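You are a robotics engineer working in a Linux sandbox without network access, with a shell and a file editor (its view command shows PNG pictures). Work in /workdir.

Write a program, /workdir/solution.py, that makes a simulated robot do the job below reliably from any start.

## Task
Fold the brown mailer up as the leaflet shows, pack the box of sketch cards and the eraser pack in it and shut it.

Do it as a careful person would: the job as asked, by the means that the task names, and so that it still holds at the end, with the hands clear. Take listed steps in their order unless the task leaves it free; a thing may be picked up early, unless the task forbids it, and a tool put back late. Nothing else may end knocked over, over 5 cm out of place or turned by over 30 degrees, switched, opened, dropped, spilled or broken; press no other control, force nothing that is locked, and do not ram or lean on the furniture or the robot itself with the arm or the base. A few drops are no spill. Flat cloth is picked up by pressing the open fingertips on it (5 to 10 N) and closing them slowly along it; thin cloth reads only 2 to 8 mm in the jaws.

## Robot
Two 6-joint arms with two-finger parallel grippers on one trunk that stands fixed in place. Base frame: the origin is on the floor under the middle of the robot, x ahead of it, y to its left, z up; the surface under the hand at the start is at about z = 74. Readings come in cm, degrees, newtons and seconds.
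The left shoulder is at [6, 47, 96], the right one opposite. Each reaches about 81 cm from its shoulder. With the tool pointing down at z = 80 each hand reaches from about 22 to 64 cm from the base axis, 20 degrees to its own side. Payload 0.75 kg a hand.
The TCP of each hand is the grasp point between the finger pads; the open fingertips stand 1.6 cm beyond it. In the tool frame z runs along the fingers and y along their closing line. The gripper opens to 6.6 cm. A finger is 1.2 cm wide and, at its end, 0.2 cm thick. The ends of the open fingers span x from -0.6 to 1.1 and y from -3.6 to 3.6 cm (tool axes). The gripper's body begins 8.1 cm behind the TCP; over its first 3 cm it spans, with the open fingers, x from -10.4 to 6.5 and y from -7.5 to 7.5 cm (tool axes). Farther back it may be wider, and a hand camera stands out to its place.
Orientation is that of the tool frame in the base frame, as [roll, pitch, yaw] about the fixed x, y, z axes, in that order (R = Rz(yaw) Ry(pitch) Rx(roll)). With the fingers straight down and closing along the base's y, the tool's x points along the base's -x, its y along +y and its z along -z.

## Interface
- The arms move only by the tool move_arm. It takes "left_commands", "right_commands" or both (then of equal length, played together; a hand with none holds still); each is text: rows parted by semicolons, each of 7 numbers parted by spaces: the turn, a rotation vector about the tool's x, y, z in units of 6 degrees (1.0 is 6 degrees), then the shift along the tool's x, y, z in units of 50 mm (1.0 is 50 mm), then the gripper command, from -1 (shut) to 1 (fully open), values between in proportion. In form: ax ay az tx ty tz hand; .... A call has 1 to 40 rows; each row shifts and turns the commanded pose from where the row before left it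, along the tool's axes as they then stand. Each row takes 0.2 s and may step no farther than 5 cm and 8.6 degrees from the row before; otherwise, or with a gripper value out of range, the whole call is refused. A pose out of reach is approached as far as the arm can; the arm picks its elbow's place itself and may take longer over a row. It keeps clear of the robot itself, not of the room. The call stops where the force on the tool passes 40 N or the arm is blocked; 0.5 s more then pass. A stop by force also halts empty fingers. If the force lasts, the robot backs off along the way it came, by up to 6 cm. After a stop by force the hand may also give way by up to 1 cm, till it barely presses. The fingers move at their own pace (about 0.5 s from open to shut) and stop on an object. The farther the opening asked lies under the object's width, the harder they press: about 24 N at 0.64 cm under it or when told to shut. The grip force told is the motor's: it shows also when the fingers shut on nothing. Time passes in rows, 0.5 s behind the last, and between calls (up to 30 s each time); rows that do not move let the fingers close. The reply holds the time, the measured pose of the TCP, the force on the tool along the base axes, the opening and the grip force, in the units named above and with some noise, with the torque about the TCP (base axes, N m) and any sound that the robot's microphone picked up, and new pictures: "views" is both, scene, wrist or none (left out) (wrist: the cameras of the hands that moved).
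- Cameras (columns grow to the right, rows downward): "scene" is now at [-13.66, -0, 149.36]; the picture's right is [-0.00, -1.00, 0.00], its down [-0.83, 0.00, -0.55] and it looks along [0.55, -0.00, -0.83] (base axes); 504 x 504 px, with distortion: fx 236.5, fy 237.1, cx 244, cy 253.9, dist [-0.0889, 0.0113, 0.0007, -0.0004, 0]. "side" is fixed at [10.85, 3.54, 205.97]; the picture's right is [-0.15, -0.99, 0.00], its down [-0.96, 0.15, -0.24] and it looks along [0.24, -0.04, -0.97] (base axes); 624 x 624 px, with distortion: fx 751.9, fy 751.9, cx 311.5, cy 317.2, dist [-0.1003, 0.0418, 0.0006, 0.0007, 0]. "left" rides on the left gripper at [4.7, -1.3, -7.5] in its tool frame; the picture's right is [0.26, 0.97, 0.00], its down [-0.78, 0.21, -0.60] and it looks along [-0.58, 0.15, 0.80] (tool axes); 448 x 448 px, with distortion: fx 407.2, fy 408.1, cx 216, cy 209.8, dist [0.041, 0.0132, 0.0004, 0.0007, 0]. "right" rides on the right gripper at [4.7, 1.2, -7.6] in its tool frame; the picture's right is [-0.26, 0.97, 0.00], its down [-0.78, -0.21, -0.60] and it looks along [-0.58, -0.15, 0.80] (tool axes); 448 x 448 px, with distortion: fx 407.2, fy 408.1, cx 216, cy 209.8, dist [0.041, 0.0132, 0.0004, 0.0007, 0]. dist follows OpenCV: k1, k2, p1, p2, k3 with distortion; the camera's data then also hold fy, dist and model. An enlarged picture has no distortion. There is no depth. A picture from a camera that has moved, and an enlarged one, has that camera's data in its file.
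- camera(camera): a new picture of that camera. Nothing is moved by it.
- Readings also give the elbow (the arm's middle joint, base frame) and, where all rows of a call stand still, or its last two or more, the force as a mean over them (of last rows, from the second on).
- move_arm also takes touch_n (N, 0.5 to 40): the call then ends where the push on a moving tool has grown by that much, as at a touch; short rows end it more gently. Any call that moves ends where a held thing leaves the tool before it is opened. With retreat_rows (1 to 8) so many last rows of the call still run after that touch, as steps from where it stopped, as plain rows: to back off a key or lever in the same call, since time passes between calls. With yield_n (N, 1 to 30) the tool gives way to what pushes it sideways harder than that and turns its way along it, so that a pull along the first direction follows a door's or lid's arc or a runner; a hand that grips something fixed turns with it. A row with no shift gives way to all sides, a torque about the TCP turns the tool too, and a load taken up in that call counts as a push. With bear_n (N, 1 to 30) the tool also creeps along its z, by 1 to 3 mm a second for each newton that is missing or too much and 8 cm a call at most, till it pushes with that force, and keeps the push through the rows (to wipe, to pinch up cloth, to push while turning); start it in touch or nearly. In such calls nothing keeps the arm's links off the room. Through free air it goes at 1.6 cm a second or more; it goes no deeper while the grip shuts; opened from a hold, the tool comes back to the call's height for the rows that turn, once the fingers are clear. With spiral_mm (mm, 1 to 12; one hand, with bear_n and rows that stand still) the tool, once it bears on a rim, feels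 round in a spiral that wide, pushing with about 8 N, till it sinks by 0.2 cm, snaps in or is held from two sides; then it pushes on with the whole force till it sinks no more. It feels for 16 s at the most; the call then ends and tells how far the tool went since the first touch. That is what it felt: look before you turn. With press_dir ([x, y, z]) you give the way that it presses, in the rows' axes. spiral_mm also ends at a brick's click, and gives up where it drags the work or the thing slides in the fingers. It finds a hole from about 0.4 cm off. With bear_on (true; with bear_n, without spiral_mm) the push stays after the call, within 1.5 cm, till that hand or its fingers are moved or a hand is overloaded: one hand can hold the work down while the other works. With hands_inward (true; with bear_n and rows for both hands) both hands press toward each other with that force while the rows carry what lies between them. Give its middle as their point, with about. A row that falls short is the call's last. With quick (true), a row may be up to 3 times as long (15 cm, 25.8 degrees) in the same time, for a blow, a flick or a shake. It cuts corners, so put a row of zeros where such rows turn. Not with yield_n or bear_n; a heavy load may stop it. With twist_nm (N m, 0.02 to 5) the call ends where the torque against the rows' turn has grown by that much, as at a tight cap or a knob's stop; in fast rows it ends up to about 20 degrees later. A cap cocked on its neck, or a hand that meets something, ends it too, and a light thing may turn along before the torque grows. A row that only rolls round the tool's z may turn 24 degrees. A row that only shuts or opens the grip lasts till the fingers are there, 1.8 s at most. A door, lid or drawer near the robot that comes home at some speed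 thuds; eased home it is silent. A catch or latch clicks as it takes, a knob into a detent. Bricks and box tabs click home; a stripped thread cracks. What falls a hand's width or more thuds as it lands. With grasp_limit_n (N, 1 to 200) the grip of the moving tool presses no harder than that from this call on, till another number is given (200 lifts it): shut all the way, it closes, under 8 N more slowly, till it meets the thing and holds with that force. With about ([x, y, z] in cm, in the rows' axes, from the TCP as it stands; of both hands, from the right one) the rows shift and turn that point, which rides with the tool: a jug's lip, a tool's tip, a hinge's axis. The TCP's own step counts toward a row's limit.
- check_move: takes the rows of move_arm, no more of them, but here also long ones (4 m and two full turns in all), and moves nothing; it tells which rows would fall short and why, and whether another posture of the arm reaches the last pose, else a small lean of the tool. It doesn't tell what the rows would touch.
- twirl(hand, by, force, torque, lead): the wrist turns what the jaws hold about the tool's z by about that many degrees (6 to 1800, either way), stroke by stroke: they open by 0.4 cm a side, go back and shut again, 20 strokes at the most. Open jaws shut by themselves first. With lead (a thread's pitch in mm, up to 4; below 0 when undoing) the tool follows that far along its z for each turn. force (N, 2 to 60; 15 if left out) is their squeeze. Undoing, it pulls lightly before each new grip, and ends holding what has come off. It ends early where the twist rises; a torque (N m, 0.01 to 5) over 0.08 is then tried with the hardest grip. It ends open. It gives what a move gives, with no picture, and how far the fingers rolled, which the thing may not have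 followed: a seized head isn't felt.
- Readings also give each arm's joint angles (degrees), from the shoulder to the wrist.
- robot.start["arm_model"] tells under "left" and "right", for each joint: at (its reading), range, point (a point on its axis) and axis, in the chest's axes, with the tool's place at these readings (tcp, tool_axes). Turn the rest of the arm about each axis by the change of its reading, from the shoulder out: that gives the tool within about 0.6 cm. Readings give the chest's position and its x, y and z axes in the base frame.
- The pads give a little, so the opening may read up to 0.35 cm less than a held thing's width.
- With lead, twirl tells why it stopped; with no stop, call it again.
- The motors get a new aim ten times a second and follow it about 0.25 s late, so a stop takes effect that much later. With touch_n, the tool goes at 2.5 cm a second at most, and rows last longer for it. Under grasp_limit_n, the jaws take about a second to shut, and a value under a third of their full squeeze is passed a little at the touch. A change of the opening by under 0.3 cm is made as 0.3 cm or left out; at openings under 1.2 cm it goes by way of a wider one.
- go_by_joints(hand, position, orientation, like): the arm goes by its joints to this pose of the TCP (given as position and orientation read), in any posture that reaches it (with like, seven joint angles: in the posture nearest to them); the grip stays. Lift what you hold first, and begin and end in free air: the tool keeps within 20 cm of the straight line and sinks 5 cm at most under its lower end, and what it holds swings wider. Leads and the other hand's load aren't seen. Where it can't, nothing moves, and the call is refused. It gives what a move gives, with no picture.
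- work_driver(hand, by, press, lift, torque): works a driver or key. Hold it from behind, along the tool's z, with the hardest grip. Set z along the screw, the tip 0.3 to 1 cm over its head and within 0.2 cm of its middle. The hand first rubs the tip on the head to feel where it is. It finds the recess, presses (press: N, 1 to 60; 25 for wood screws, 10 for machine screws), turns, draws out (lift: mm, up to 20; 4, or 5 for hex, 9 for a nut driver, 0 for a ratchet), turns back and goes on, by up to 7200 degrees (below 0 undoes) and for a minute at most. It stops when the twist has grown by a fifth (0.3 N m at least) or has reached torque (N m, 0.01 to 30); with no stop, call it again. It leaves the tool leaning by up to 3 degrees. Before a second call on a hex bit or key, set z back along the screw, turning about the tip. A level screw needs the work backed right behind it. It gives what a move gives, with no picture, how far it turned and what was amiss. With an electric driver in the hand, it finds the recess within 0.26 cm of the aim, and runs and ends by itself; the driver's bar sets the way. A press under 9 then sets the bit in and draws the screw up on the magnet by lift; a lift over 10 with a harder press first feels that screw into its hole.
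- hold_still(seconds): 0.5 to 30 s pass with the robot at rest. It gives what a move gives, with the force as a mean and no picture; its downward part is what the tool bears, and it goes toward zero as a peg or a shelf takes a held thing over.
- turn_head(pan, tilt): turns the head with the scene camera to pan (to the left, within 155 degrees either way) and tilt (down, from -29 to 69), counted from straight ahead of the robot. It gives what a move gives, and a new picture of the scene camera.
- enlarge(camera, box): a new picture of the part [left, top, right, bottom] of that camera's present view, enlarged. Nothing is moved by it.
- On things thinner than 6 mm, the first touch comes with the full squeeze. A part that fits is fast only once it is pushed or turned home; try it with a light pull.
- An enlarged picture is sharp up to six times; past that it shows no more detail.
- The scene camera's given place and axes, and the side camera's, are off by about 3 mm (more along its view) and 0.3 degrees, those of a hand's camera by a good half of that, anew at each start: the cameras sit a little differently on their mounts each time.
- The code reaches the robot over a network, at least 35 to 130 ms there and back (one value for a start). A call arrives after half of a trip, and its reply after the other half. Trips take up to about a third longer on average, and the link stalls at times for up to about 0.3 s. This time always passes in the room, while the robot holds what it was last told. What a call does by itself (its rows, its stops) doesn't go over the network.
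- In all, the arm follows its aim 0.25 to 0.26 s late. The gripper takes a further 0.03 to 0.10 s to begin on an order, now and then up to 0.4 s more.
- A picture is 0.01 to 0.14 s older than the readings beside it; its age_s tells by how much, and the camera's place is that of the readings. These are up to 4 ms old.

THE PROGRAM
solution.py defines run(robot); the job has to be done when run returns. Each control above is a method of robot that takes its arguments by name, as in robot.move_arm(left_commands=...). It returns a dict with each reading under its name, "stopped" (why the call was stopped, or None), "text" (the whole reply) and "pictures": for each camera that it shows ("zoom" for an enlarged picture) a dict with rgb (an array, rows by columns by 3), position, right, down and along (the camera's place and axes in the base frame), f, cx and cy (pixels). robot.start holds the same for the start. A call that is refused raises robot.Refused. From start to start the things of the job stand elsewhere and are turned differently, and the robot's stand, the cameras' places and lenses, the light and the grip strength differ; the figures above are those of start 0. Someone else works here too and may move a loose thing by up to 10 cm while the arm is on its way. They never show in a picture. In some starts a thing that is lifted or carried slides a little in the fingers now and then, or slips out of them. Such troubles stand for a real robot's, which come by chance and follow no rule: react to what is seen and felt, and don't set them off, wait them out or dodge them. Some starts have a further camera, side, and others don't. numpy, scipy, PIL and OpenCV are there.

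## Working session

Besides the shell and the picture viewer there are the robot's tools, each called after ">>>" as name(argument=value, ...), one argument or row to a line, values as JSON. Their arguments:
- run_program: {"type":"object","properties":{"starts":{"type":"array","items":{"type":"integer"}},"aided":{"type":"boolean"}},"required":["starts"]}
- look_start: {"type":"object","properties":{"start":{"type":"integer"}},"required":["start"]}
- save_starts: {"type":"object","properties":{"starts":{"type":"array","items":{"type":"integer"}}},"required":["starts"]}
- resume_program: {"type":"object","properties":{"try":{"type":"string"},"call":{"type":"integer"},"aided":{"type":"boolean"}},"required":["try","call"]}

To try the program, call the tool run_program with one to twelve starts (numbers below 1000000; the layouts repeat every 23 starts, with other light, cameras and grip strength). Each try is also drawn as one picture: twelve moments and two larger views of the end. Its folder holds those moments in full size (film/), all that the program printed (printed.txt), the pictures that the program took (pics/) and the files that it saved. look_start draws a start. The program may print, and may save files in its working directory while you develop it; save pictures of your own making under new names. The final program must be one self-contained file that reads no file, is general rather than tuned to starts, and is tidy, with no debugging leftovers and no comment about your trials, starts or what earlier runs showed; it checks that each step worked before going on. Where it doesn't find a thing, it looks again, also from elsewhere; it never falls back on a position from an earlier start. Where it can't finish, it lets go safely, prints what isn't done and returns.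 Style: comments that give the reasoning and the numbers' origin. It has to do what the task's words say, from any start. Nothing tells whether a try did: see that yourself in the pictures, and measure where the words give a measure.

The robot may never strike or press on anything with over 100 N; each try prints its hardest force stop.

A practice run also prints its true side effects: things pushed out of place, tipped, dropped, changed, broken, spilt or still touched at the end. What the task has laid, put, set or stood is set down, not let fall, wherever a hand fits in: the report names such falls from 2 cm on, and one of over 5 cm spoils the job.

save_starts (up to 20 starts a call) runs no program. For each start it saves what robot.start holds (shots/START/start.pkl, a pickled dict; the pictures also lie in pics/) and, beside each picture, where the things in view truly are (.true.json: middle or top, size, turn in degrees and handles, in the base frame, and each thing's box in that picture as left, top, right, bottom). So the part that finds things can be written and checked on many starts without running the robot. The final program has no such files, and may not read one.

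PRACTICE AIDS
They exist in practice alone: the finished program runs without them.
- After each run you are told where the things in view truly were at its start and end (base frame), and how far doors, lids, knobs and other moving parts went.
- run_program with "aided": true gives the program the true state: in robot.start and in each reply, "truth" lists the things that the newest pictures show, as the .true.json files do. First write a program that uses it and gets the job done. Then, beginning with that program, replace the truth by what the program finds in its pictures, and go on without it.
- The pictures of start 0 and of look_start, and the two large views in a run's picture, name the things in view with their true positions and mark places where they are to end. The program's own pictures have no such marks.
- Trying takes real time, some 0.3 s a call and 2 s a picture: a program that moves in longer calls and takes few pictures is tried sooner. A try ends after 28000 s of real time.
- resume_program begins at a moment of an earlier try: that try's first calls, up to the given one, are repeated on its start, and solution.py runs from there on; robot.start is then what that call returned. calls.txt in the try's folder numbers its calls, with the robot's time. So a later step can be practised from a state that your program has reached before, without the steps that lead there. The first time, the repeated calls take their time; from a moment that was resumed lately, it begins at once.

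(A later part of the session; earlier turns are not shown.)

```bash
cd /workdir && cat dev/harness.py dev/dry.py dev/mk.sh dev/log.sh; echo ------; cat /tmp/exp.py
```

```text
# ---- development harness
import pickle, glob, os, copy, traceback
np.set_printoptions(precision=2, suppress=True, linewidth=200)
TN={'front wall':'front','back wall':'back','lid':'lid'}
for _s in SIDES:
    for _a,_b in (('outer wall','outer'),('wall top','rim'),('inner wall','inner'),('front ear','front ear'),('back ear','back ear'),('lid wing','wing')): TN[NAME[_s]+' '+_a]=(_b,_s)
def short(n): return n if isinstance(n,str) else ''.join(w[0] for w in n[0].split()).upper()+{'outer':'u','rim':'m','inner':'n','wing':'g'}.get(n[0],'')+'LR'[n[1]<0].lower()
class Tap:
    def __init__(s,robot,n=0):
        s._r=robot; s.start=robot.start; s.Refused=robot.Refused; s.n=n; s.truth={}; s.fresh={}; s.t=0; s.note(robot.start)
    def note(s,r):
        s.t=r.get('t',s.t)
        for t in r.get('truth') or []:
            n=t['name'].replace('brown mailer ',''); n=TN.get(n,'tuck' if 'tuck' in n else n); s.truth[n]=t; s.fresh[n]=s.n
        if 'text' in r:
            for l in r['text'].split('\n'):
                if l and not l.startswith(('left_','right_','left joints','right joints','t:','chest','head','picture')) and 'it has an f' not in l and 'stops so far' not in l and 'truth' not in l: LOG('   >>',l[:200])
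    def __getattr__(s,name):
        def f(**k):
            s.n+=1; r=getattr(s._r,name)(**k); s.note(r); return r
        return f
_LOGF=[None]
def LOG(*a):
    if _LOGF[0] is None: _LOGF[0]=open('log.txt','w')
    print(*a,file=_LOGF[0],flush=True)
def true_M(job):
    t=job.robot.truth['brown mailer']; return flat_pose(t['centre'][0],t['centre'][1],74.,t['yaw']+90)
def true_angles(job): return {k:v['now'] for k,v in job.robot.truth.items() if 'now' in v}
def T(job,label='',cam='scene',half=20):
    if cam=='scene': job.zoom(apply(job.M,[2,0,3]),half)
    elif cam=='side':
        c=View(job.side_pic); Q=apply(inv(c.given),apply(job.M,[2,0,3])); x,y=c.pixels(Q); d=half/Q[2]*c.f[0]
        job.robot.enlarge(camera='side',box=[int(x-d),int(y-d),int(x+d),int(y+d)])
    elif cam: job.robot.camera(camera=cam)
    R=job.robot; t=R.truth.get('brown mailer')
    if t: LOG('T#%d'%R.n,label,t['centre'],t['yaw']+90,'tilt',t['tilt'],' '.join('%s=%.0f%s'%(short(k),v['now'],'' if R.fresh[k]==R.n else '?') for k,v in sorted(R.truth.items(),key=lambda kv:str(kv[0])) if 'now' in v and abs(v['now'])>.5))
def S(job,*sides):
    for s in sides:
        h=job.arms[s]; Mi=inv(job.M)
        LOG('  #%d'%job.robot.n,NAME[s][0],'at',(Mi@h.now)[:3,3],'lag',Mi[:3,:3]@h.lag,'F',Mi[:3,:3]@h.force,'o',h.width,'w%d'%h.q_read[4])
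def save(job,name):
    r=job.robot; job.robot=job.arms.robot=None
    pickle.dump((to_plain(job.__dict__),r.n,r.truth),open('state_%s.pkl'%name,'wb')); job.robot=job.arms.robot=r
    LOG('saved',name,'call',r.n,'t',r.t)
def to_plain(o):
    if isinstance(o,dict): return {k:to_plain(v) for k,v in o.items()}
    if isinstance(o,(list,tuple)): return type(o)(to_plain(v) for v in o)
    if type(o).__name__ in globals() and hasattr(o,'__dict__'): return {'__cls__':type(o).__name__,'d':to_plain(o.__dict__)}
    return o
def from_plain(o):
    if isinstance(o,dict):
        if '__cls__' in o:
            x=object.__new__(globals()[o['__cls__']]); x.__dict__=from_plain(o['d']); return x
        return {k:from_plain(v) for k,v in o.items()}
    if isinstance(o,(list,tuple)): return type(o)(from_plain(v) for v in o)
    return o
def load(robot,cls,run,name):
    d,n,truth=pickle.load(open(glob.glob('/workdir/runs/%s*/state_%s.pkl'%(run,name))[0],'rb'))
    job=object.__new__(cls); job.__dict__=from_plain(d); job.robot=job.arms.robot=Tap(robot,n)
    for k,v in truth.items(): job.robot.truth.setdefault(k,v); job.robot.fresh.setdefault(k,0)
    return job
def fresh(robot,cls):
    job=cls(Tap(robot)); job.side_pic=robot.start['pictures'].get('side'); return job
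T_=T
def noted(job,angles): return lambda f:f
def Q(job,s,label=''):
    h=job.arms[s]; LOG('  q',label,h.q_read.astype(int),'err',h.q_goal-h.q_read,'way',h.way.round(0).astype(int),'lag',h.lag,'F',h.force)
def truth_pose(job):
    R=job.robot; A=[];B=[]; F=panel_frames(true_angles(job))
    for k,t in R.truth.items():
        if 'pivot' in t and R.fresh[k]==R.n and k in PANELS and (PANELS[k].parent=='floor' or k[0] in('rim','inner') and abs(R.truth.get(('outer',k[1]),{}).get('now',99))<5):
            A.append(apply(F[PANELS[k].parent],PANELS[k].hinge)[:2]); B.append(t['pivot'][:2])
    t=R.truth['brown mailer']; A=np.array(A+[[0,0]]); B=np.array(B+[t['centre'][:2]])
    f=lambda x:np.r_[(A@turn(Z,x[2])[:2,:2].T+x[:2]-B).ravel()/.04,(x[2]-t['yaw']-90)/.3]
    return least_squares(f,[*t['centre'][:2],t['yaw']+90],loss='soft_l1').x
def sync(job,label='',off=(-.67,0,-.45)):
    T(job,label); x=truth_pose(job)+off; job.M=flat_pose(x[0],x[1],74,x[2]); job.angles=true_angles(job)
def true_item(job,name,off=(-.67,0)):
    t=job.robot.truth[name]; return flat_pose(t['centre'][0]+off[0],t['centre'][1]+off[1],74,t['yaw'])
def carry(job,side,A,B,G):
    """prototype: item poses A, B; grip G in the item's frame"""
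    job.come({side:[shifted(A@G,12*Z),shifted(A@G,3*Z)]},OPEN)
    job.arms.move({side:A@G},speed=1); job.arms.move({},grip={side:0},grasp_limit_n=10); S(job,side)
    job.arms.move({side:[shifted(A@G,6*Z),shifted(B@G,6*Z),shifted(B@G,.8*Z)]},speed=2); job.arms.move({side:B@G},speed=.5); S(job,side)
    job.arms.move({},grip={side:OPEN},grasp_limit_n=200); job.leave(side,shifted(B@G,10*Z))
#!/usr/bin/env python3
"""dry.py <<EOF ... script using j ... EOF : runs the program's motions with ideal arms and reports tight places."""
import sys; sys.path.insert(0,'/workdir/dev'); import fake,numpy as np,cv2,traceback,pickle
G=fake.source(); globals().update({k:v for k,v in G.items() if k[0]!='_'})
NOTES=[]; SHOTS=[]
def noted(job,angles):
    def deco(f):
        def g(*a,**k):
            T=f(*a,**k); NOTES.append((T,angles(*a,**k))); return T
        return g
    return deco
G['noted']=noted
for n in ('S','T_','T','LOG','sync'): globals()[n]=G[n]=lambda *a,**k:None
def hand_cloud(T,o,k=3): return np.vstack([apply(P,fake.PARTS[a]['S'][::k]) for a,P in fake.part_poses(T,o).items()])
def card_gaps(M,ang,T,o):
    F=panel_frames(ang); PP=fake.part_poses(T,o); out={}; c=apply(T,[0,0,-11])
    tips=[apply(T,[0,sg*o/2,0]) for sg in (1,-1)]
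    for n in F:
        W=apply(M@F[n],fake.panel_samples(G,n)); W=W[np.linalg.norm(W-c,axis=1)<15]
        if not len(W): continue
        for a,P in PP.items():
            V=W[np.linalg.norm(W-tips[a=='f-'],axis=1)>1.7] if a[0]=='f' else W
            if len(V):
                d=fake.sd(a,P,V).min()-.125
                if d<(.1 if a[0]=='f' else 1.0): out[short(n)+'/'+(a[0] if a[0]=='f' else a)]=min(d,out.get(short(n)+'/'+a[0],9))
    return out
class DryArms(Arms):
    def __init__(s,job):
        s.job=job; s.hands=fake.hands(G); s.quiet=False
        for k,h in s.hands.items():
            A=job.parked(k); h.q_goal=h.q_read=h.inverse(A,h.at); h.opening=h.width=OPEN; h.sag=np.zeros(6)
    def play(s,rows,options):
        rows={k:[x[:2] for x in r] for k,r in rows.items()}; n=len(next(iter(rows.values()))); bad={}
        def low(key,v,i):
            if v<bad.get(key,(99,))[0]: bad[key]=(v,i)
        for i in range(n):
            for k,r in rows.items():
                h=s[k]; T,o=r[i]; q=h.inverse(T,h.q_goal); t=NAME[k][0]+':'
                if np.abs(q-h.q_goal).max()>22: low(t+'jump',-np.abs(q-h.q_goal).max(),i)
                h.q_goal=h.q_read=q; h.opening=h.width=o
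                reach=norm(T[:3,3]-21.55*T[:3,2]-[6,k*47,96]); m=np.minimum(q-h.limits[:,0],h.limits[:,1]-q)
                if reach>57.5: low(t+'reach',58.5-reach,i)
                if m.min()<10: low(t+'limit%d'%(m.argmin()+1),m.min(),i)
                if q[4]<15: low(t+'pitch',q[4],i)
            if s.quiet or (i%2 and i<n-1): continue
            ang=dict(s.job.angles)
            for k,r in rows.items():
                if NOTES:
                    d=[norm(N[:3,3]-r[i][0][:3,3])+norm(N[:3,:3]-r[i][0][:3,:3]) for N,_ in NOTES]
                    if min(d)<1: ang.update(NOTES[int(np.argmin(d))][1])
            for k,h in s.hands.items():
                T,o=h.goal,h.opening; t=NAME[k][0]+':'
                if k in rows or ang!=s.job.angles:
                    for key,v in card_gaps(s.job.M,ang,T,o).items(): low(t+key,v,i)
                if k in rows:
                    d,a,w=fake.hand_room(T,o)
                    if d<(1.5 if w=='plate' else .8): low(t+w+'/'+a,d,i)
            hh=fake.hand_hand(s[1].goal,s[1].opening,s[-1].goal,s[-1].opening)
            if hh[0]<2.5: low('HH/%s/%s'%hh[1:],hh[0],i)
            s.last=ang
        if bad:
            fr=[f for f in traceback.extract_stack() if f.name not in('move','play','<module>')]
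            print('%s:%s [%d]'%(fr[-1].name if fr else '',(fr[-1].lineno if fr else 0),n),' '.join('%s=%.1f@%d'%(k,*v) for k,v in bad.items()))
        return {'stopped':None}
    def take(s,reply,moved): pass
class Dummy:
    def __getattr__(s,n): return lambda **k:{}
def dry(cls,x=34,angles=None):
    j=object.__new__(cls); j.M=flat_pose(x,0,74,0); j.angles=dict(angles or {}); j.arms=DryArms(j); j.robot=Dummy(); j.dry=True; return j
def snap(j,ang=None): SHOTS.append((j.M,{**j.angles,**(ang or {})},[(h.goal,h.opening) for h in j.arms.hands.values()]))
exec(sys.stdin.read())
if SHOTS: cv2.imwrite('/workdir/pics/m.png',np.vstack([fake.draw(G,M,a,h,size=300) for M,a,h in SHOTS])[...,::-1])
#!/bin/bash
# build a development solution.py from src/*, the harness and the experiment on stdin
cd /workdir; cat src/[a-y]_*.py dev/harness.py - > solution.py; python3 -m py_compile solution.py; rm -rf __pycache__
#!/bin/bash
cd /workdir; n=$(ls runs | tail -1 | cut -c1-3); for d in runs/${1:-$n}_*; do echo "== $d"; cat $d/log.txt 2>/dev/null; done; date +%H:%M
------
def hold_front(self,side,v=4):
    T=self.place(side,-HALF_U,v,3.0,aim(side,12,0,90))
    self.come({side:[shifted(T,8*Z),T]},2.5)
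    self.arms.move({},grip={side:0},rest=2); self.arms.move({},push={side:-10*Z})
def free_front(self,side):
    self.arms.move({},push={side:0*Z}); self.arms.move({},grip={side:2.5},rest=1)
    self.leave(side,self.arms[side].goal@pose(-8*Z))
def bend_flap(self,side,peak=110,sw=35):
    @noted(self,lambda b:{'tuck':b})
    def at(b):
        F=panel_frames({**self.angles,'tuck':b})['tuck']
        R=turn(Z,-sw)@np.array([[1,0,0],[0,0,-1],[0,1,0]])
        return self.M@mirrored(side,F@pose([22.65+2.5,6.0,CARD/2],R))
    self.come({side:[at(0)@pose(-7*Z),at(0)]},3)
    self.arms.move({},grip={side:0},rest=2); S(self,side); T_(self,'flap pinched')
    for a,b in ((0,45),(45,80),(80,peak)):
        self.arms.move({side:[at(x) for x in steps(a,b)]},speed=.8); S(self,side); T_(self,'flap %d'%b)
    self.arms.move({side:[at(x) for x in steps(peak,55)]},speed=.8)
    self.arms.move({},grip={side:3},rest=1)
    self.leave(side,at(55)@pose(-7*Z)); self.angles['tuck']=55
def wings_in(self,low=58,sw=53,gu=18.7,top=85,x=47):
    wing=('wing',LEFT); M0=self.M; M1=flat_pose(x,0,TABLE,0)
    @noted(self,lambda s,b,l=0:{('wing',s):b,'lid':l})
    def at(s,b,l=0):
        tip=folded(wing,{**self.angles,'lid':l,wing:b},gu,WING_V+3.0)
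        F=panel_frames({**self.angles,'lid':l,wing:min(b,top)})[wing]
        return self.M@mirrored(s,pose(tip,F[:3,:3]@turn(Z,-sw-.25*l)@np.array([[-1,0,0],[0,0,-1],[0,-1,0]])))
    self.come({s:[at(s,0)@pose(-7*Z),at(s,0)] for s in SIDES},3)
    self.arms.move({},grip={s:0 for s in SIDES},rest=2); S(self,*SIDES); T_(self,'wings pinched')
    self.M=M1; self.arms.move({s:at(s,0) for s in SIDES},speed=.6)
    for part in ([(b,0) for b in steps(0,92)],[(92,l) for l in steps(0,35)],[(92,l) for l in steps(35,low)]):
        self.arms.move({s:[at(s,*p) for p in part] for s in SIDES},push={s:[-np.interp(p[1],(0,20,50),(0,2,4))*unit([cos(p[1]+22),0,sin(p[1]+22)]) for p in part] for s in SIDES},speed=.6); S(self,*SIDES); T_(self,'wings %s'%(part[-1],))
    self.robot.hold_still(seconds=8)
    self.arms.move({},push={s:0*Z for s in SIDES}); S(self,*SIDES); T_(self,'slack')
    self.arms.move({},grip={s:1.6 for s in SIDES},rest=1); S(self,*SIDES); T_(self,'open')
    self.arms.move({s:[at(s,92,low)@pose(-3.5*Z),shifted(at(s,92,low)@pose(-3.5*Z),self.along(s,0,6,2)),pose(self.parked(s)[:3,3],at(s,92,low)[:3,:3])] for s in SIDES})
    self.angles['lid']=50
    for s in SIDES: self.angles['wing',s]=88
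```

```bash
cd /workdir && cat src/d_vision.py; cat dev/exp_pack.py; cat dev/fake.py; sed -n '/^def over/,$p' runs/033_start2/solution.py
```

```text
# ---------------------------------------------------------------------------
# Pictures
# ---------------------------------------------------------------------------

class View:
    """A picture with its lens and the camera's given pose."""

    def __init__(self, picture):
        self.rgb = np.asarray(picture["rgb"])
        self.size = self.rgb.shape[0]
        self.f = np.array([picture["f"], picture.get("fy", picture["f"])], float)
        self.centre = np.array([picture["cx"], picture["cy"]], float)
        self.dist = picture.get("dist")
        axes = np.array([picture["right"], picture["down"], picture["along"]], float).T
        self.given = pose(picture["position"], Rotation.from_matrix(axes).as_matrix())
        self.pose = self.given
        smooth = cv2.GaussianBlur(self.rgb.astype(np.float32), (0, 0), 1.0)
        total = smooth.sum(2) + 12
        self.bright = total / 3
        self.warm = (smooth[..., 0] - smooth[..., 1]) / total      # brown card high, green table low

    def pixels(self, Q):
        """Where points in the camera's frame show."""
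        p = Q[..., :2] / np.maximum(Q[..., 2:], 0.5)
        if self.dist is not None:
            k1, k2, p1, p2, k3 = self.dist
            x, y = p[..., 0], p[..., 1]
            r = np.minimum(x * x + y * y, 2.5)
            gain = 1 + r * (k1 + r * (k2 + r * k3))
            p = np.stack([x * gain + 2 * p1 * x * y + p2 * (r + 2 * x * x),
                          y * gain + 2 * p2 * x * y + p1 * (r + 2 * y * y)], -1)
        return p * self.f + self.centre

    def project(self, points):
        return self.pixels(apply(inv(self.pose), points))


def sample(image, px):
    px = px.astype(np.float32)
    return cv2.remap(image, px[..., 0], px[..., 1], cv2.INTER_LINEAR,
                     borderMode=cv2.BORDER_CONSTANT, borderValue=(np.nan,) * 4)


def blank_rim():
    """Points along the flat blank's cut edges, with their outward normals."""
    scale, shift = 20, np.array([14, 22])
    mask = np.zeros((45 * scale, 45 * scale), np.uint8)
    outlines = [p.outline for p in PANELS.values()] + SLOTS
    for k, outline in enumerate(outlines):
        cv2.fillPoly(mask, [np.round((outline + shift) * scale * 16).astype(np.int32)], int(k < len(PANELS)), shift=4)

    def card(points):
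        cell = np.round((points + shift) * scale).astype(int)
        return mask[cell[:, 1], cell[:, 0]] > 0

    points, normals = [], []
    for outline in outlines:
        for a, b in zip(outline, np.roll(outline, -1, 0)):
            count = int(norm(b - a) / 0.35)
            if count < 2:
                continue
            along = a + (b - a) * ((np.arange(count) + 0.5) / count)[:, None]
            for n in unit([b[1] - a[1], a[0] - b[0]]) * np.array([[1], [-1]]):
                cut = card(along - 0.15 * n) & ~card(along + 0.15 * n) & ~card(along + 0.3 * n)
                points += list(along[cut])
                normals += [n] * int(cut.sum())
    return lift(np.array(points), CARD), lift(np.array(normals), 0)


RIM_POINTS, RIM_NORMALS = blank_rim()


def warmth_levels(view):
    """The warmth of the table and of the card, as the two clusters of the well lit pixels."""
    values = view.warm[view.bright > 0.5 * np.percentile(view.bright, 70)][::7]
    low, high = np.percentile(values, [3, 97])
    for _ in range(8):
        middle = (low + high) / 2
        low, high = np.median(values[values <= middle]), np.median(values[values > middle])
    return float(low), float(high)


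def match_rim(view, C, reach, levels):
    """Seek the blank's edges within reach pixels of where the pose C (blank in camera) shows them.

    Returns the points on the blank, where they are seen, and the edge's normal there.
    """
    low, high = levels
    P = RIM_POINTS.copy()
    P[((inv(C)[:3, 3] - P) * RIM_NORMALS).sum(1) > 0, 2] = 0       # a cut face that shows ends at the table
    Q = apply(C, P)
    px = view.pixels(Q)
    along = view.pixels(apply(C, P + 0.05 * np.cross(Z, RIM_NORMALS))) - px
    n = along[:, ::-1] * [1, -1] / (np.linalg.norm(along, axis=1)[:, None] + 1e-9)
    n *= np.sign((n * (view.pixels(apply(C, P + 0.05 * RIM_NORMALS)) - px)).sum(1))[:, None]
    shown = (Q[:, 2] > 3) & (px > 3).all(1) & (px < view.size - 3).all(1)
    P, px, n = P[shown], px[shown], n[shown]
    if not len(P):
        return P, px, n
    steps = np.arange(-reach - 2, reach + 2.1, 0.5)
    line = px[:, None] + steps[None, :, None] * n[:, None]
    warm, bright = sample(view.warm, line), sample(view.bright, line)
    middle, dark = (low + high) / 2, 0.3 * np.percentile(view.bright, 70)
    edge = (warm[:, :-8] > middle) & (warm[:, 8:] < middle) & (warm[:, :-8] - warm[:, 8:] > 0.35 * (high - low)) \
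        & (np.minimum(bright[:, :-8], bright[:, 8:]) > dark)
    slope = np.nan_to_num(warm[:, 2:-6] - warm[:, 6:-2]) * edge
    peak = (slope > 0.8 * slope.max(1, keepdims=True)) \
        & (np.abs(np.arange(slope.shape[1]) - slope.argmax(1)[:, None]) < 5)
    offset = (slope * peak * steps[4:-4]).sum(1) / ((slope * peak).sum(1) + 1e-9)
    found = slope.max(1) > 0
    return P[found], (px + offset[:, None] * n)[found], n[found]


def fit_blank(view, C, slide=0):
    """The flat blank's pose in the camera's frame, from the guess C, and the edge points that fit.

    With slide, the guess may be so many pixels off.
    """
    levels = low, high = warmth_levels(view)
    if slide:
        seen = np.clip((view.warm - (low + high) / 2) / (high - low) * 3, -1, 1) \
            * (view.bright > 0.4 * np.percentile(view.bright, 70))
        drawn = np.full((view.size + 2 * slide,) * 2, -1, np.float32)
        for panel in PANELS.values():
            Q = apply(C, lift(panel.outline, CARD))
            if Q[:, 2].min() > 2:
                cv2.fillPoly(drawn, [np.round(np.clip(view.pixels(Q), -5e3, 5e3) + slide).astype(np.int32)], 1)
        score = cv2.matchTemplate(drawn, seen.astype(np.float32), cv2.TM_CCORR)
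        dy, dx = np.degrees((np.array(np.unravel_index(score.argmax(), score.shape)) - slide) / view.f[0])
        C = nudge([0, 0, 0, dy, -dx, 0]) @ C
    for reach in (25, 18, 12, 8, 5, 4, 3) if slide else (8, 5, 4, 3):
        P, px, n = match_rim(view, C, reach, levels)
        if len(P) < 30:
            return C, (P[:0], px[:0], n[:0])
        Q = apply(C, P)
        fit = least_squares(lambda x: ((view.pixels(apply(nudge(x, Q.mean(0)), Q)) - px) * n).sum(1), np.zeros(6),
                            loss="cauchy", f_scale=max(0.5, reach / 5), x_scale=[1, 1, 1, 3, 3, 3], max_nfev=20)
        C = nudge(fit.x, Q.mean(0)) @ C
    good = np.abs(fit.fun) < 1.5
    return C, (P[good], px[good], n[good])


def from_above(view, image, z, x_range, y_range, scale):
    """An image of the view as the plane at height z looks from above (rows: x, columns: y)."""
    x, y = np.meshgrid(np.arange(*x_range, 1 / scale), np.arange(*y_range, 1 / scale), indexing="ij")
    return sample(image, view.project(np.stack([x, y, np.full_like(x, z)], -1)))


def seek_blank(view, table):
    """The flat blank's rough pose: its outline is tried at every place and turn."""
    scale, x_range, y_range, half = 2, (-10, 90), (-62, 62), 30
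    low, high = warmth_levels(view)
    seen = np.clip((view.warm - (low + high) / 2) / (high - low) * 3, -1, 1) \
        * (view.bright > 0.4 * np.percentile(view.bright, 70))
    seen = np.nan_to_num(from_above(view, seen.astype(np.float32), table, x_range, y_range, scale))
    best = (-np.inf, None)
    for yaw in range(-90, 91, 3):
        drawn = np.zeros((2 * half * scale + 1,) * 2, np.float32)
        for panel in PANELS.values():
            px = (panel.outline @ turn(Z, yaw)[:2, :2].T + half)[:, ::-1] * scale
            cv2.fillPoly(drawn, [np.round(px).astype(np.int32)], 1)
        area = drawn.sum()
        drawn = 2 * drawn - cv2.dilate(drawn, np.ones((9, 9)))
        score = cv2.matchTemplate(seen, drawn, cv2.TM_CCORR) / area
        row, column = np.unravel_index(score.argmax(), score.shape)
        if score.max() > best[0]:
            best = score.max(), flat_pose(x_range[0] + half + row / scale, y_range[0] + half + column / scale, table, yaw)
    return best[1] if best[0] > 0.6 else None


def seat(self):
    spots={s:self.place(s,-2.5,8.95,5.65,aim(s,15,-5,90)) for s in SIDES}
    self.come({s:[shifted(T,7*Z),shifted(T,1.2*Z)] for s,T in spots.items()},0)
    self.arms.move({s:[T,T] for s,T in spots.items()},push={s:[0*Z,-15*Z] for s in SIDES},speed=.6,rest=2)
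    S(self,*SIDES); T_(self,'rims')
    self.arms.move({s:[T,shifted(T,6*Z),pose(self.parked(s)[:3,3],T[:3,:3])] for s,T in spots.items()},push={s:0*Z for s in SIDES})
def pack(self,side,A,v,width):
    G=pose([0,0,.8],aim(LEFT,0,-14,180)); B=self.M@pose([.45,side*v,CARD])
    h=self.arms[side]; best=None
    for flip in (0,180):
        T=A@pose([0,0,0],turn(Z,flip))@G; q=h.q_goal
        for W in h.swing(T): q=h.inverse(W,q)
        m=np.minimum(q-h.limits[:,0],h.limits[:,1]-q)[[3,5]].min()
        if best is None or m>best[0]: best=m,T
    T=best[1]; P=B@G
    self.come({side:[shifted(T,10*Z),shifted(T,2.5*Z)]},OPEN)
    self.arms.move({side:T},speed=1); self.arms.move({},grip={side:0},grasp_limit_n=10); S(self,side)
    self.arms.move({side:shifted(T,1.5*Z)},speed=1)
    beside=self.M@pose([-2,side*16,1.5])@G
    self.arms.move({side:h.swing(beside)},speed=2.5)
    self.arms.move({side:[shifted(beside,5.5*Z),shifted(P,6.8*Z+self.along(side,-1,0,0)),shifted(P,5*Z)]},speed=2,free=True); S(self,side); T_(self,'over',cam=NAME[side])
    self.arms.move({side:[shifted(P,Z),P]},speed=.6,push={side:[0*Z,0*Z,-2*Z]}); S(self,side)
    self.arms.move({},grip={side:width+.7},push={side:0*Z},grasp_limit_n=200,rest=2); S(self,side)
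    self.leave(side,P@pose(-2.5*Z),P@pose(-11*Z))
"""Offline stand-in: ideal kinematics, joint limits, clearances, drawings."""
import sys,glob,pickle,numpy as np,cv2
from scipy.spatial import ConvexHull, cKDTree
def _box(x,y,z): return np.array([[a,b,c] for a in x for b in y for c in z],float)
def _finger(sg):
    P=[]
    for z,x0,x1,y0,y1 in ((0,-.6,.6,0,.2),(-5.3,-2.25,1.95,.42,2.4),(-6.6,-2.85,2.6,.55,2.6),(-9,-2.1,1.9,.55,2.6)):
        P+=list(_box((x0,x1),(sg*y0,sg*y1),(z,)))
    return np.array(P)
def _hull(P):
    h=ConvexHull(P); S=[]
    for s in h.simplices:
        a,b,c=P[s]; n=int(max(np.linalg.norm(a-b),np.linalg.norm(a-c),np.linalg.norm(b-c))/.7)+1
        S+=[a+(b-a)*i/n+(c-a)*k/n for i in range(n+1) for k in range(n+1-i)]
    S=np.array(S); S=S[np.unique(np.round(S/.35).astype(int),axis=0,return_index=True)[1]]
    return dict(P=P,eq=h.equations,S=np.vstack([S,P]),tri=h.simplices)
PARTS={'f+':_hull(_finger(1)),'f-':_hull(_finger(-1)),'rail':_hull(np.vstack([_box((-1.9,1.9),(-7.5,7.5),(-8.9,-11.7)),_box((-3.9,2.9),(-2.2,2.2),(-10.2,-12))])),
 'd405':_hull(np.array([[x,y,z] for z,x in ((-11.2,-10.5),(-13.7,-11.7),(-15.6,-7.3),(-15,-3.8),(-13,-3.8),(-12.6,-6.5)) for y in (-2.2,2.2)])),
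 'cam':_hull(np.array([[x,y,z] for z,x in ((-8.6,5.4),(-9.8,6.4),(-11,4.7),(-9.8,3.8)) for y in (-2.4,2.4)])),
 'wrist':_hull(np.array([[3.8*np.cos(a),3.8*np.sin(a),z] for a in np.arange(8)*np.pi/4 for z in (-12,-24)]))}
def part_poses(T,o):
    out={}
    for n in PARTS:
        D=np.eye(4); D[1,3]={'f+':o/2,'f-':-o/2}.get(n,0); out[n]=T@D
    return out
def _ap(T,P): return P@T[:3,:3].T+T[:3,3]
def sd(n,T,W):
    Q=(W-T[:3,3])@T[:3,:3]; e=PARTS[n]['eq']; return (Q@e[:,:3].T+e[:,3]).max(1)
def hand_hand(Ta,oa,Tb,ob):
    A,B=part_poses(Ta,oa),part_poses(Tb,ob); best=(99,)
    for a in A:
        W=_ap(A[a],PARTS[a]['S'][::2])
        for b in B:
            if np.linalg.norm(W.mean(0)-_ap(B[b],PARTS[b]['P']).mean(0))>20: continue
            d=sd(b,B[b],W).min()
            if d<best[0]: best=(round(float(d),1),a,b)
    return best
def hand_room(T,o):
    best=(99,); fb=99
    for a,P in part_poses(T,o).items():
        W=_ap(P,PARTS[a]['S'])
        pl=np.maximum(W[:,0]-18.3,W[:,2]-82.2).min()
        if pl<best[0]: best=(round(float(pl),1),a,'plate')
        t=W[:,2].min()-74
        if a[0]!='f' and t<best[0]: best=(round(float(t),1),a,'table')
    return best
_PS={}
def panel_samples(G,name):
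    if name not in _PS:
        o=G['PANELS'][name].outline; lo,hi=o.min(0),o.max(0)
        P=[(u,v) for u in np.arange(lo[0],hi[0],.4) for v in np.arange(lo[1],hi[1],.4) if cv2.pointPolygonTest(o.astype(np.float32),(float(u),float(v)),False)>=0]
        for a,b in zip(o,np.roll(o,-1,0)):
            n=int(np.linalg.norm(a-b)/.2)+1; P+=[a+(b-a)*i/n for i in range(n)]
        _PS[name]=np.c_[np.array(P),np.full(len(P),.125)]
    return _PS[name]
def hand_card(G,M,ang,T,o,lim=.6):
    F=G['panel_frames'](ang); out=[]
    PP=part_poses(T,o)
    for n in F:
        W=_ap(M@F[n],panel_samples(G,n))
        for a,P in PP.items():
            d=sd(a,P,W).min()-.125
            if d<lim: out.append((n,a,round(float(d),2)))
    return out
def draw(G,M,ang,hands,views=((0,0),(90,0),(0,89),(35,35)),size=380,half=20,centre=(2,0,7),label=''):
    """views: (azimuth, elevation); azimuth 0 looks from the robot, 90 from the left"""
    F=G['panel_frames'](ang); polys=[]; Mi=np.linalg.inv(M)
    for n,p in G['PANELS'].items():
        polys.append((_ap(F[n],np.c_[p.outline,np.full(len(p.outline),.125)]),(215,170,110),1))
    for k,(T,o) in enumerate(hands):
        for a,P in part_poses(Mi@T,o).items():
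            W=_ap(P,PARTS[a]['P'])
            for t in PARTS[a]['tri']: polys.append((W[t],(110,130,220) if k==0 else (220,110,120),0))
    ims=[]
    for az,el in views:
        az,el=np.radians([az,el]); fw=np.array([np.cos(az)*np.cos(el),-np.sin(az)*np.cos(el),-np.sin(el)]); r=np.array([-np.sin(az),-np.cos(az),0]); dn=np.cross(fw,r)
        im=np.full((size,size,3),245,np.uint8); zb=np.full((size,size),1e9); s=size/2/half; yy,xx=np.mgrid[:size,:size]; edges=[]
        for P,c,e in polys:
            Q=np.c_[(P-centre)@r*s+size/2,(P-centre)@dn*s+size/2,(P-centre)@fw]
            nrm=np.sum(np.cross(Q,np.roll(Q,-1,0)),0); n3=np.sum(np.cross(P,np.roll(P,-1,0)),0); n3/=np.linalg.norm(n3)+1e-9
            if e: edges.append(Q)
            if abs(nrm[2])<1e-3: continue
            m=np.zeros((size,size),np.uint8); cv2.fillPoly(m,[np.round(Q[:,:2]).astype(np.int32)],1); iy,ix=np.nonzero(m)
            z=np.clip(Q[0,2]-(nrm[0]*(ix-Q[0,0])+nrm[1]*(iy-Q[0,1]))/nrm[2],Q[:,2].min(),Q[:,2].max()); ok=z<zb[iy,ix]
            zb[iy[ok],ix[ok]]=z[ok]; im[iy[ok],ix[ok]]=np.array(c)*(.6+.4*abs(n3@[.3,.5,.81]))
        for Q in edges:
            for a,b in zip(Q,np.roll(Q,-1,0)):
                L=a+(b-a)*np.linspace(0,1,int(np.linalg.norm((a-b)[:2]))+2)[:,None]; ix,iy=np.round(L[:,:2]).astype(int).T
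                ok=(ix>=0)&(iy>=0)&(ix<size)&(iy<size); ix,iy,z=ix[ok],iy[ok],L[ok,2]; vis=z<zb[iy,ix]+.4
                im[iy[vis],ix[vis]]=(60,30,0); h=~vis&(np.arange(len(ix))%4==0); im[iy[h],ix[h]]=(120,80,40)
        ims.append(im)
    im=np.hstack(ims); cv2.putText(im,label,(3,14),0,.45,(0,0,0),1); return im
def source():
    G={}
    exec(''.join(open(f).read() for f in sorted(glob.glob('/workdir/src/[a-y]_*.py')))+open('/workdir/dev/harness.py').read(),G); return G
def hands(G):
    st=pickle.load(open('/workdir/shots/2/start.pkl','rb')); return {s:G['Hand'](s,st) for s in (1,-1)}
def reach(G,h,T,via=None):
    """joint angles reached by a straight move from the parked pose"""
    A=via if via is not None else G['pose']([32,h.side*27,100],G['aim'](h.side,10,0,-60)); q=h.inverse(A,h.at)
    for f in np.linspace(0,1,12): q=h.inverse(G['between'](A,T,f),q)
    w=T[:3,3]-21.55*T[:3,2]-[6,h.side*47,96]
    bad=(q<h.limits[:,0]+4).any() or (q>h.limits[:,1]-4).any() or np.linalg.norm(w)>59
    return ('BAD ' if bad else '')+'r=%.1f q=%s'%(np.linalg.norm(w),q.astype(int))
def over(self,name,peak,sw=25,top=-50):
    end, ear = (1 if name == "back" else -1), (name + " ear", LEFT)
    bend=lambda wall: np.interp(wall,(85,120,160),(0,top*.6,top))
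    @noted(self, lambda side,wall: {name: wall, (ear[0], 1): bend(wall),(ear[0], -1): bend(wall)})
    def at(side,wall):
        F = panel_frames({name: wall, ear: bend(wall)})[ear]
        R = turn(Z, -end * sw) @ np.array([[end, 0, 0], [0, 0, -1], [0, end, 0]])
        return self.M @ mirrored(side, F @ pose([end * (HALF_U + 3.7), EAR_V + 1.3, CARD / 2], R))
    w0=self.angles[name]
    self.come({s:[shifted(at(s,w0)@pose(-7*Z),5*Z),at(s,w0)@pose(-6*Z),at(s,w0)] for s in SIDES},3.5)
    self.arms.move({},grip={s:0 for s in SIDES},rest=2); S(self,*SIDES); T_(self,'pinched')
    for a,b in ((w0,120),(120,145),(145,peak)):
        self.arms.move({s:[at(s,w) for w in steps(a,b)] for s in SIDES},push={s:[-np.interp(w,(85,110,150),(0,3,6))*Z for w in steps(a,b)] for s in SIDES},speed=.6)
        S(self,*SIDES); T_(self,'over %d'%b)
    self.robot.hold_still(seconds=14); T_(self,'held')
    self.arms.move({s:[at(s,w) for w in steps(peak,92)] for s in SIDES},push={s:[-np.interp(w,(85,110,150),(0,3,6))*Z for w in steps(peak,92)] for s in SIDES},speed=.6)
    S(self,*SIDES); T_(self,'back')
    self.arms.move({},grip={s:3.5 for s in SIDES},rest=2)
    self.arms.move({s:[at(s,92)@pose(-7*Z),pose(self.parked(s)[:3,3],at(s,92)[:3,:3])] for s in SIDES})
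def run(robot):
    j=load(robot,Fold,'030','f2')
    over(j,'front',166,33,-45)
    sync(j,'after front')
    over(j,'back',164,33,-42)
    sync(j,'after back'); save(j,'f3')
```

```bash
cd /workdir && cat runs/044_start2/log.txt; tail -20 runs/044_start2/solution.py; ls runs/044_start2 runs/044_start2/pics; cat dev/mont.py; cp /tmp/exp.py dev/exp_lid.py; ls pics | head -50
```

```text
  #308 l at [ 5.81 11.22 12.77] lag [0.09 0.05 0.16] F [-3.24  1.52  1.5 ] o 0.21 w51
  #308 r at [  5.87 -11.23  12.87] lag [ 0.03 -0.04  0.05] F [-5.22 -3.53  1.  ] o 0.21 w47
T#309 wings pinched [42.6, 0.0, 74.1] -1.0 tilt 0 BEr=90? BEl=90 FEr=90? FEl=90 Inr=98 Inl=99 Our=90 Oul=90 Rmr=81 Rml=80 Wgl=-1 back=90? front=90? tuck=52
  #311 l at [ 3.07  8.45 12.87] lag [-0.17 -0.29  0.05] F [-4.3  6.1 -0.1] o 0.21 w41
  #311 r at [ 3.02 -8.37 12.92] lag [-0.12  0.2   0.  ] F [-4.  -5.2  0.4] o 0.21 w40
T#312 wings (np.float64(92.0), 0) [47.8, -0.1, 74.1] 2.0 tilt 0 BEr=90? BEl=90 FEr=90? FEl=90 Inr=98 Inl=99 Our=90 Oul=90 Rmr=81 Rml=80 Wgr=86 Wgl=84 back=90? front=90? tuck=52
  #313 l at [-0.88  8.16 10.13] lag [ 0.02  0.01 -0.28] F [-1.2  0.8  7.9] o 0.21 w47
  #313 r at [-0.81 -8.32  9.97] lag [-0.05  0.16 -0.13] F [-0.6 -2.   7.7] o 0.21 w46
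T#314 wings (92, np.float64(35.0)) [47.6, -0.2, 74.1] 2.0 tilt 0 BEr=90? BEl=90 FEr=90? FEl=90? Inr=98 Inl=99 Our=90 Oul=90 Rmr=81 Rml=80 Wgr=88 Wgl=85 back=90? front=90 lid=30 tuck=52
  #315 l at [-2.08  8.08  7.08] lag [ 0.03  0.09 -0.22] F [-2.3  3.4  8.7] o 0.23 w66
  #315 r at [-2.06 -8.41  6.79] lag [0.01 0.24 0.07] F [-3.3 -5.   7.7] o 0.21 w65
T#316 wings (92, np.float64(58.0)) [47.7, -0.1, 74.1] 2.0 tilt 0 BEr=90? BEl=90 FEr=90? FEl=90? Inr=98 Inl=99 Our=90 Oul=90 Rmr=81 Rml=80 Wgr=88 Wgl=88 back=90? front=90 lid=55 tuck=45
  #318 l at [-1.89  8.14  6.99] lag [-0.16  0.03 -0.14] F [-1.7  5.4  3.9] o 0.21 w66
  #318 r at [-2.01 -8.33  6.75] lag [-0.04  0.16  0.1 ] F [-2.3 -6.5  1.7] o 0.21 w65
T#319 slack [47.8, -0.1, 74.2] 1.0 tilt 0 BEr=90? BEl=90 FEr=90? FEl=90? Inr=98 Inl=99 Our=90 Oul=90 Rmr=81 Rml=80 Wgr=88 Wgl=88 back=90? front=90 lid=55 tuck=44
  #320 l at [-1.93  7.91  7.06] lag [-0.12  0.25 -0.2 ] F [-1.5  3.2  2.2] o 1.61 w66
  #320 r at [-1.96 -8.1   6.81] lag [-0.09 -0.07  0.05] F [-1.5 -2.1  1.9] o 1.61 w65
T#321 open [47.8, 0.0, 74.1] 1.0 tilt 0 BEr=90? BEl=90 FEr=90? FEl=90? Inr=98 Inl=99 Our=90 Oul=90 Rmr=81 Rml=80 Wgr=78 Wgl=78 back=90? front=90 lid=27 tuck=44
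T#323 wings [47.8, 0.0, 74.1] 1.0 tilt 0 BEr=90? BEl=90? FEr=90? FEl=90 Inr=98 Inl=99 Our=90 Oul=90 Rmr=81 Rml=80 Wgr=78 Wgl=78 back=90? front=90? lid=27? tuck=44
T#324  [47.8, 0.0, 74.1] 1.0 tilt 0 BEr=90? BEl=90? FEr=90 FEl=90? Inr=98 Inl=99 Our=90 Oul=90 Rmr=81 Rml=80 Wgr=78 Wgl=78 back=90? front=90? lid=27? tuck=44
saved wings call 324 t 776.7
    wing=('wing',LEFT); M0=self.M; M1=flat_pose(x,0,TABLE,0)
    @noted(self,lambda s,b,l=0:{('wing',s):b,'lid':l})
    def at(s,b,l=0):
        tip=folded(wing,{**self.angles,'lid':l,wing:b},gu,WING_V+3.0)
        F=panel_frames({**self.angles,'lid':l,wing:min(b,top)})[wing]
        return self.M@mirrored(s,pose(tip,F[:3,:3]@turn(Z,-sw-.25*l)@np.array([[-1,0,0],[0,0,-1],[0,-1,0]])))
    self.come({s:[at(s,0)@pose(-7*Z),at(s,0)] for s in SIDES},3)
    self.arms.move({},grip={s:0 for s in SIDES},rest=2); S(self,*SIDES); T_(self,'wings pinched')
    self.M=M1; self.arms.move({s:at(s,0) for s in SIDES},speed=.6)
    for part in ([(b,0) for b in steps(0,92)],[(92,l) for l in steps(0,35)],[(92,l) for l in steps(35,low)]):
        self.arms.move({s:[at(s,*p) for p in part] for s in SIDES},push={s:[-np.interp(p[1],(0,20,50),(0,2,4))*unit([cos(p[1]+22),0,sin(p[1]+22)]) for p in part] for s in SIDES},speed=.6); S(self,*SIDES); T_(self,'wings %s'%(part[-1],))
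    self.robot.hold_still(seconds=8)
    self.arms.move({},push={s:0*Z for s in SIDES}); S(self,*SIDES); T_(self,'slack')
    self.arms.move({},grip={s:1.6 for s in SIDES},rest=1); S(self,*SIDES); T_(self,'open')
    self.arms.move({s:[at(s,92,low)@pose(-3.5*Z),shifted(at(s,92,low)@pose(-3.5*Z),self.along(s,0,6,2)),pose(self.parked(s)[:3,3],at(s,92,low)[:3,:3])] for s in SIDES})
    self.angles['lid']=50
    for s in SIDES: self.angles['wing',s]=88
def run(robot):
    j=load(robot,Fold,'041','flap')
    wings_in(j); sync(j,'wings'); T(j,'',cam='side'); save(j,'wings')
runs/044_start2:
calls.txt
film
film.png
log.txt
pics
printed.txt
solution.py
state_wings.pkl

runs/044_start2/pics:
371_zoom.json
371_zoom.png
375_zoom.json
375_zoom.png
378_zoom.json
378_zoom.png
380_zoom.json
380_zoom.png
382_zoom.json
382_zoom.png
385_zoom.json
385_zoom.png
387_zoom.json
387_zoom.png
390_zoom.json
390_zoom.png
391_zoom.json
391_zoom.png
#!/usr/bin/env python3
"""mont.py run cols size name-patterns... -> pics/m.png"""
import sys,glob,os
from PIL import Image, ImageDraw, ImageEnhance
import numpy as np
run=sys.argv[1]
if run=='last': run=sorted(glob.glob('/workdir/runs/*'))[-1]
elif not os.path.isdir(run): run=sorted(glob.glob('/workdir/runs/'+run+'*'))[-1]
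cols=int(sys.argv[2]); size=int(sys.argv[3])
fs=[]
for p in sys.argv[4:]:
    fs+=sorted(glob.glob(f'{run}/pics/{p}*.png'))+sorted(glob.glob(f'{run}/{p}*.png'))+sorted(glob.glob(f'{run}/{p}*.jpg'))
gam=float(os.environ.get('GAM',0.75))
n=len(fs); rows=(n+cols-1)//cols
o=Image.new('RGB',(cols*size,rows*size))
for k,f in enumerate(fs):
    im=Image.open(f).convert('RGB'); s=size/max(im.size); im=im.resize((int(im.size[0]*s),int(im.size[1]*s)),Image.LANCZOS)
    im=Image.fromarray((255*(np.asarray(im)/255.)**gam).astype(np.uint8))
    ImageDraw.Draw(im).text((3,3),os.path.basename(f)[:-4],fill=(255,255,0))
    o.paste(im,((k%cols)*size,(k//cols)*size))
o.save(os.environ.get('OUT','/workdir/pics/m.png')); print(run,n,o.size)
leaf.png
m.png
m2.png
scenes.png
```

```bash
cd /workdir && python3 dev/mont.py 044 2 500 390_zoom 391_zoom 385_zoom 378_zoom
```

```text
/workdir/runs/044_start2 4 (1000, 1000)
```

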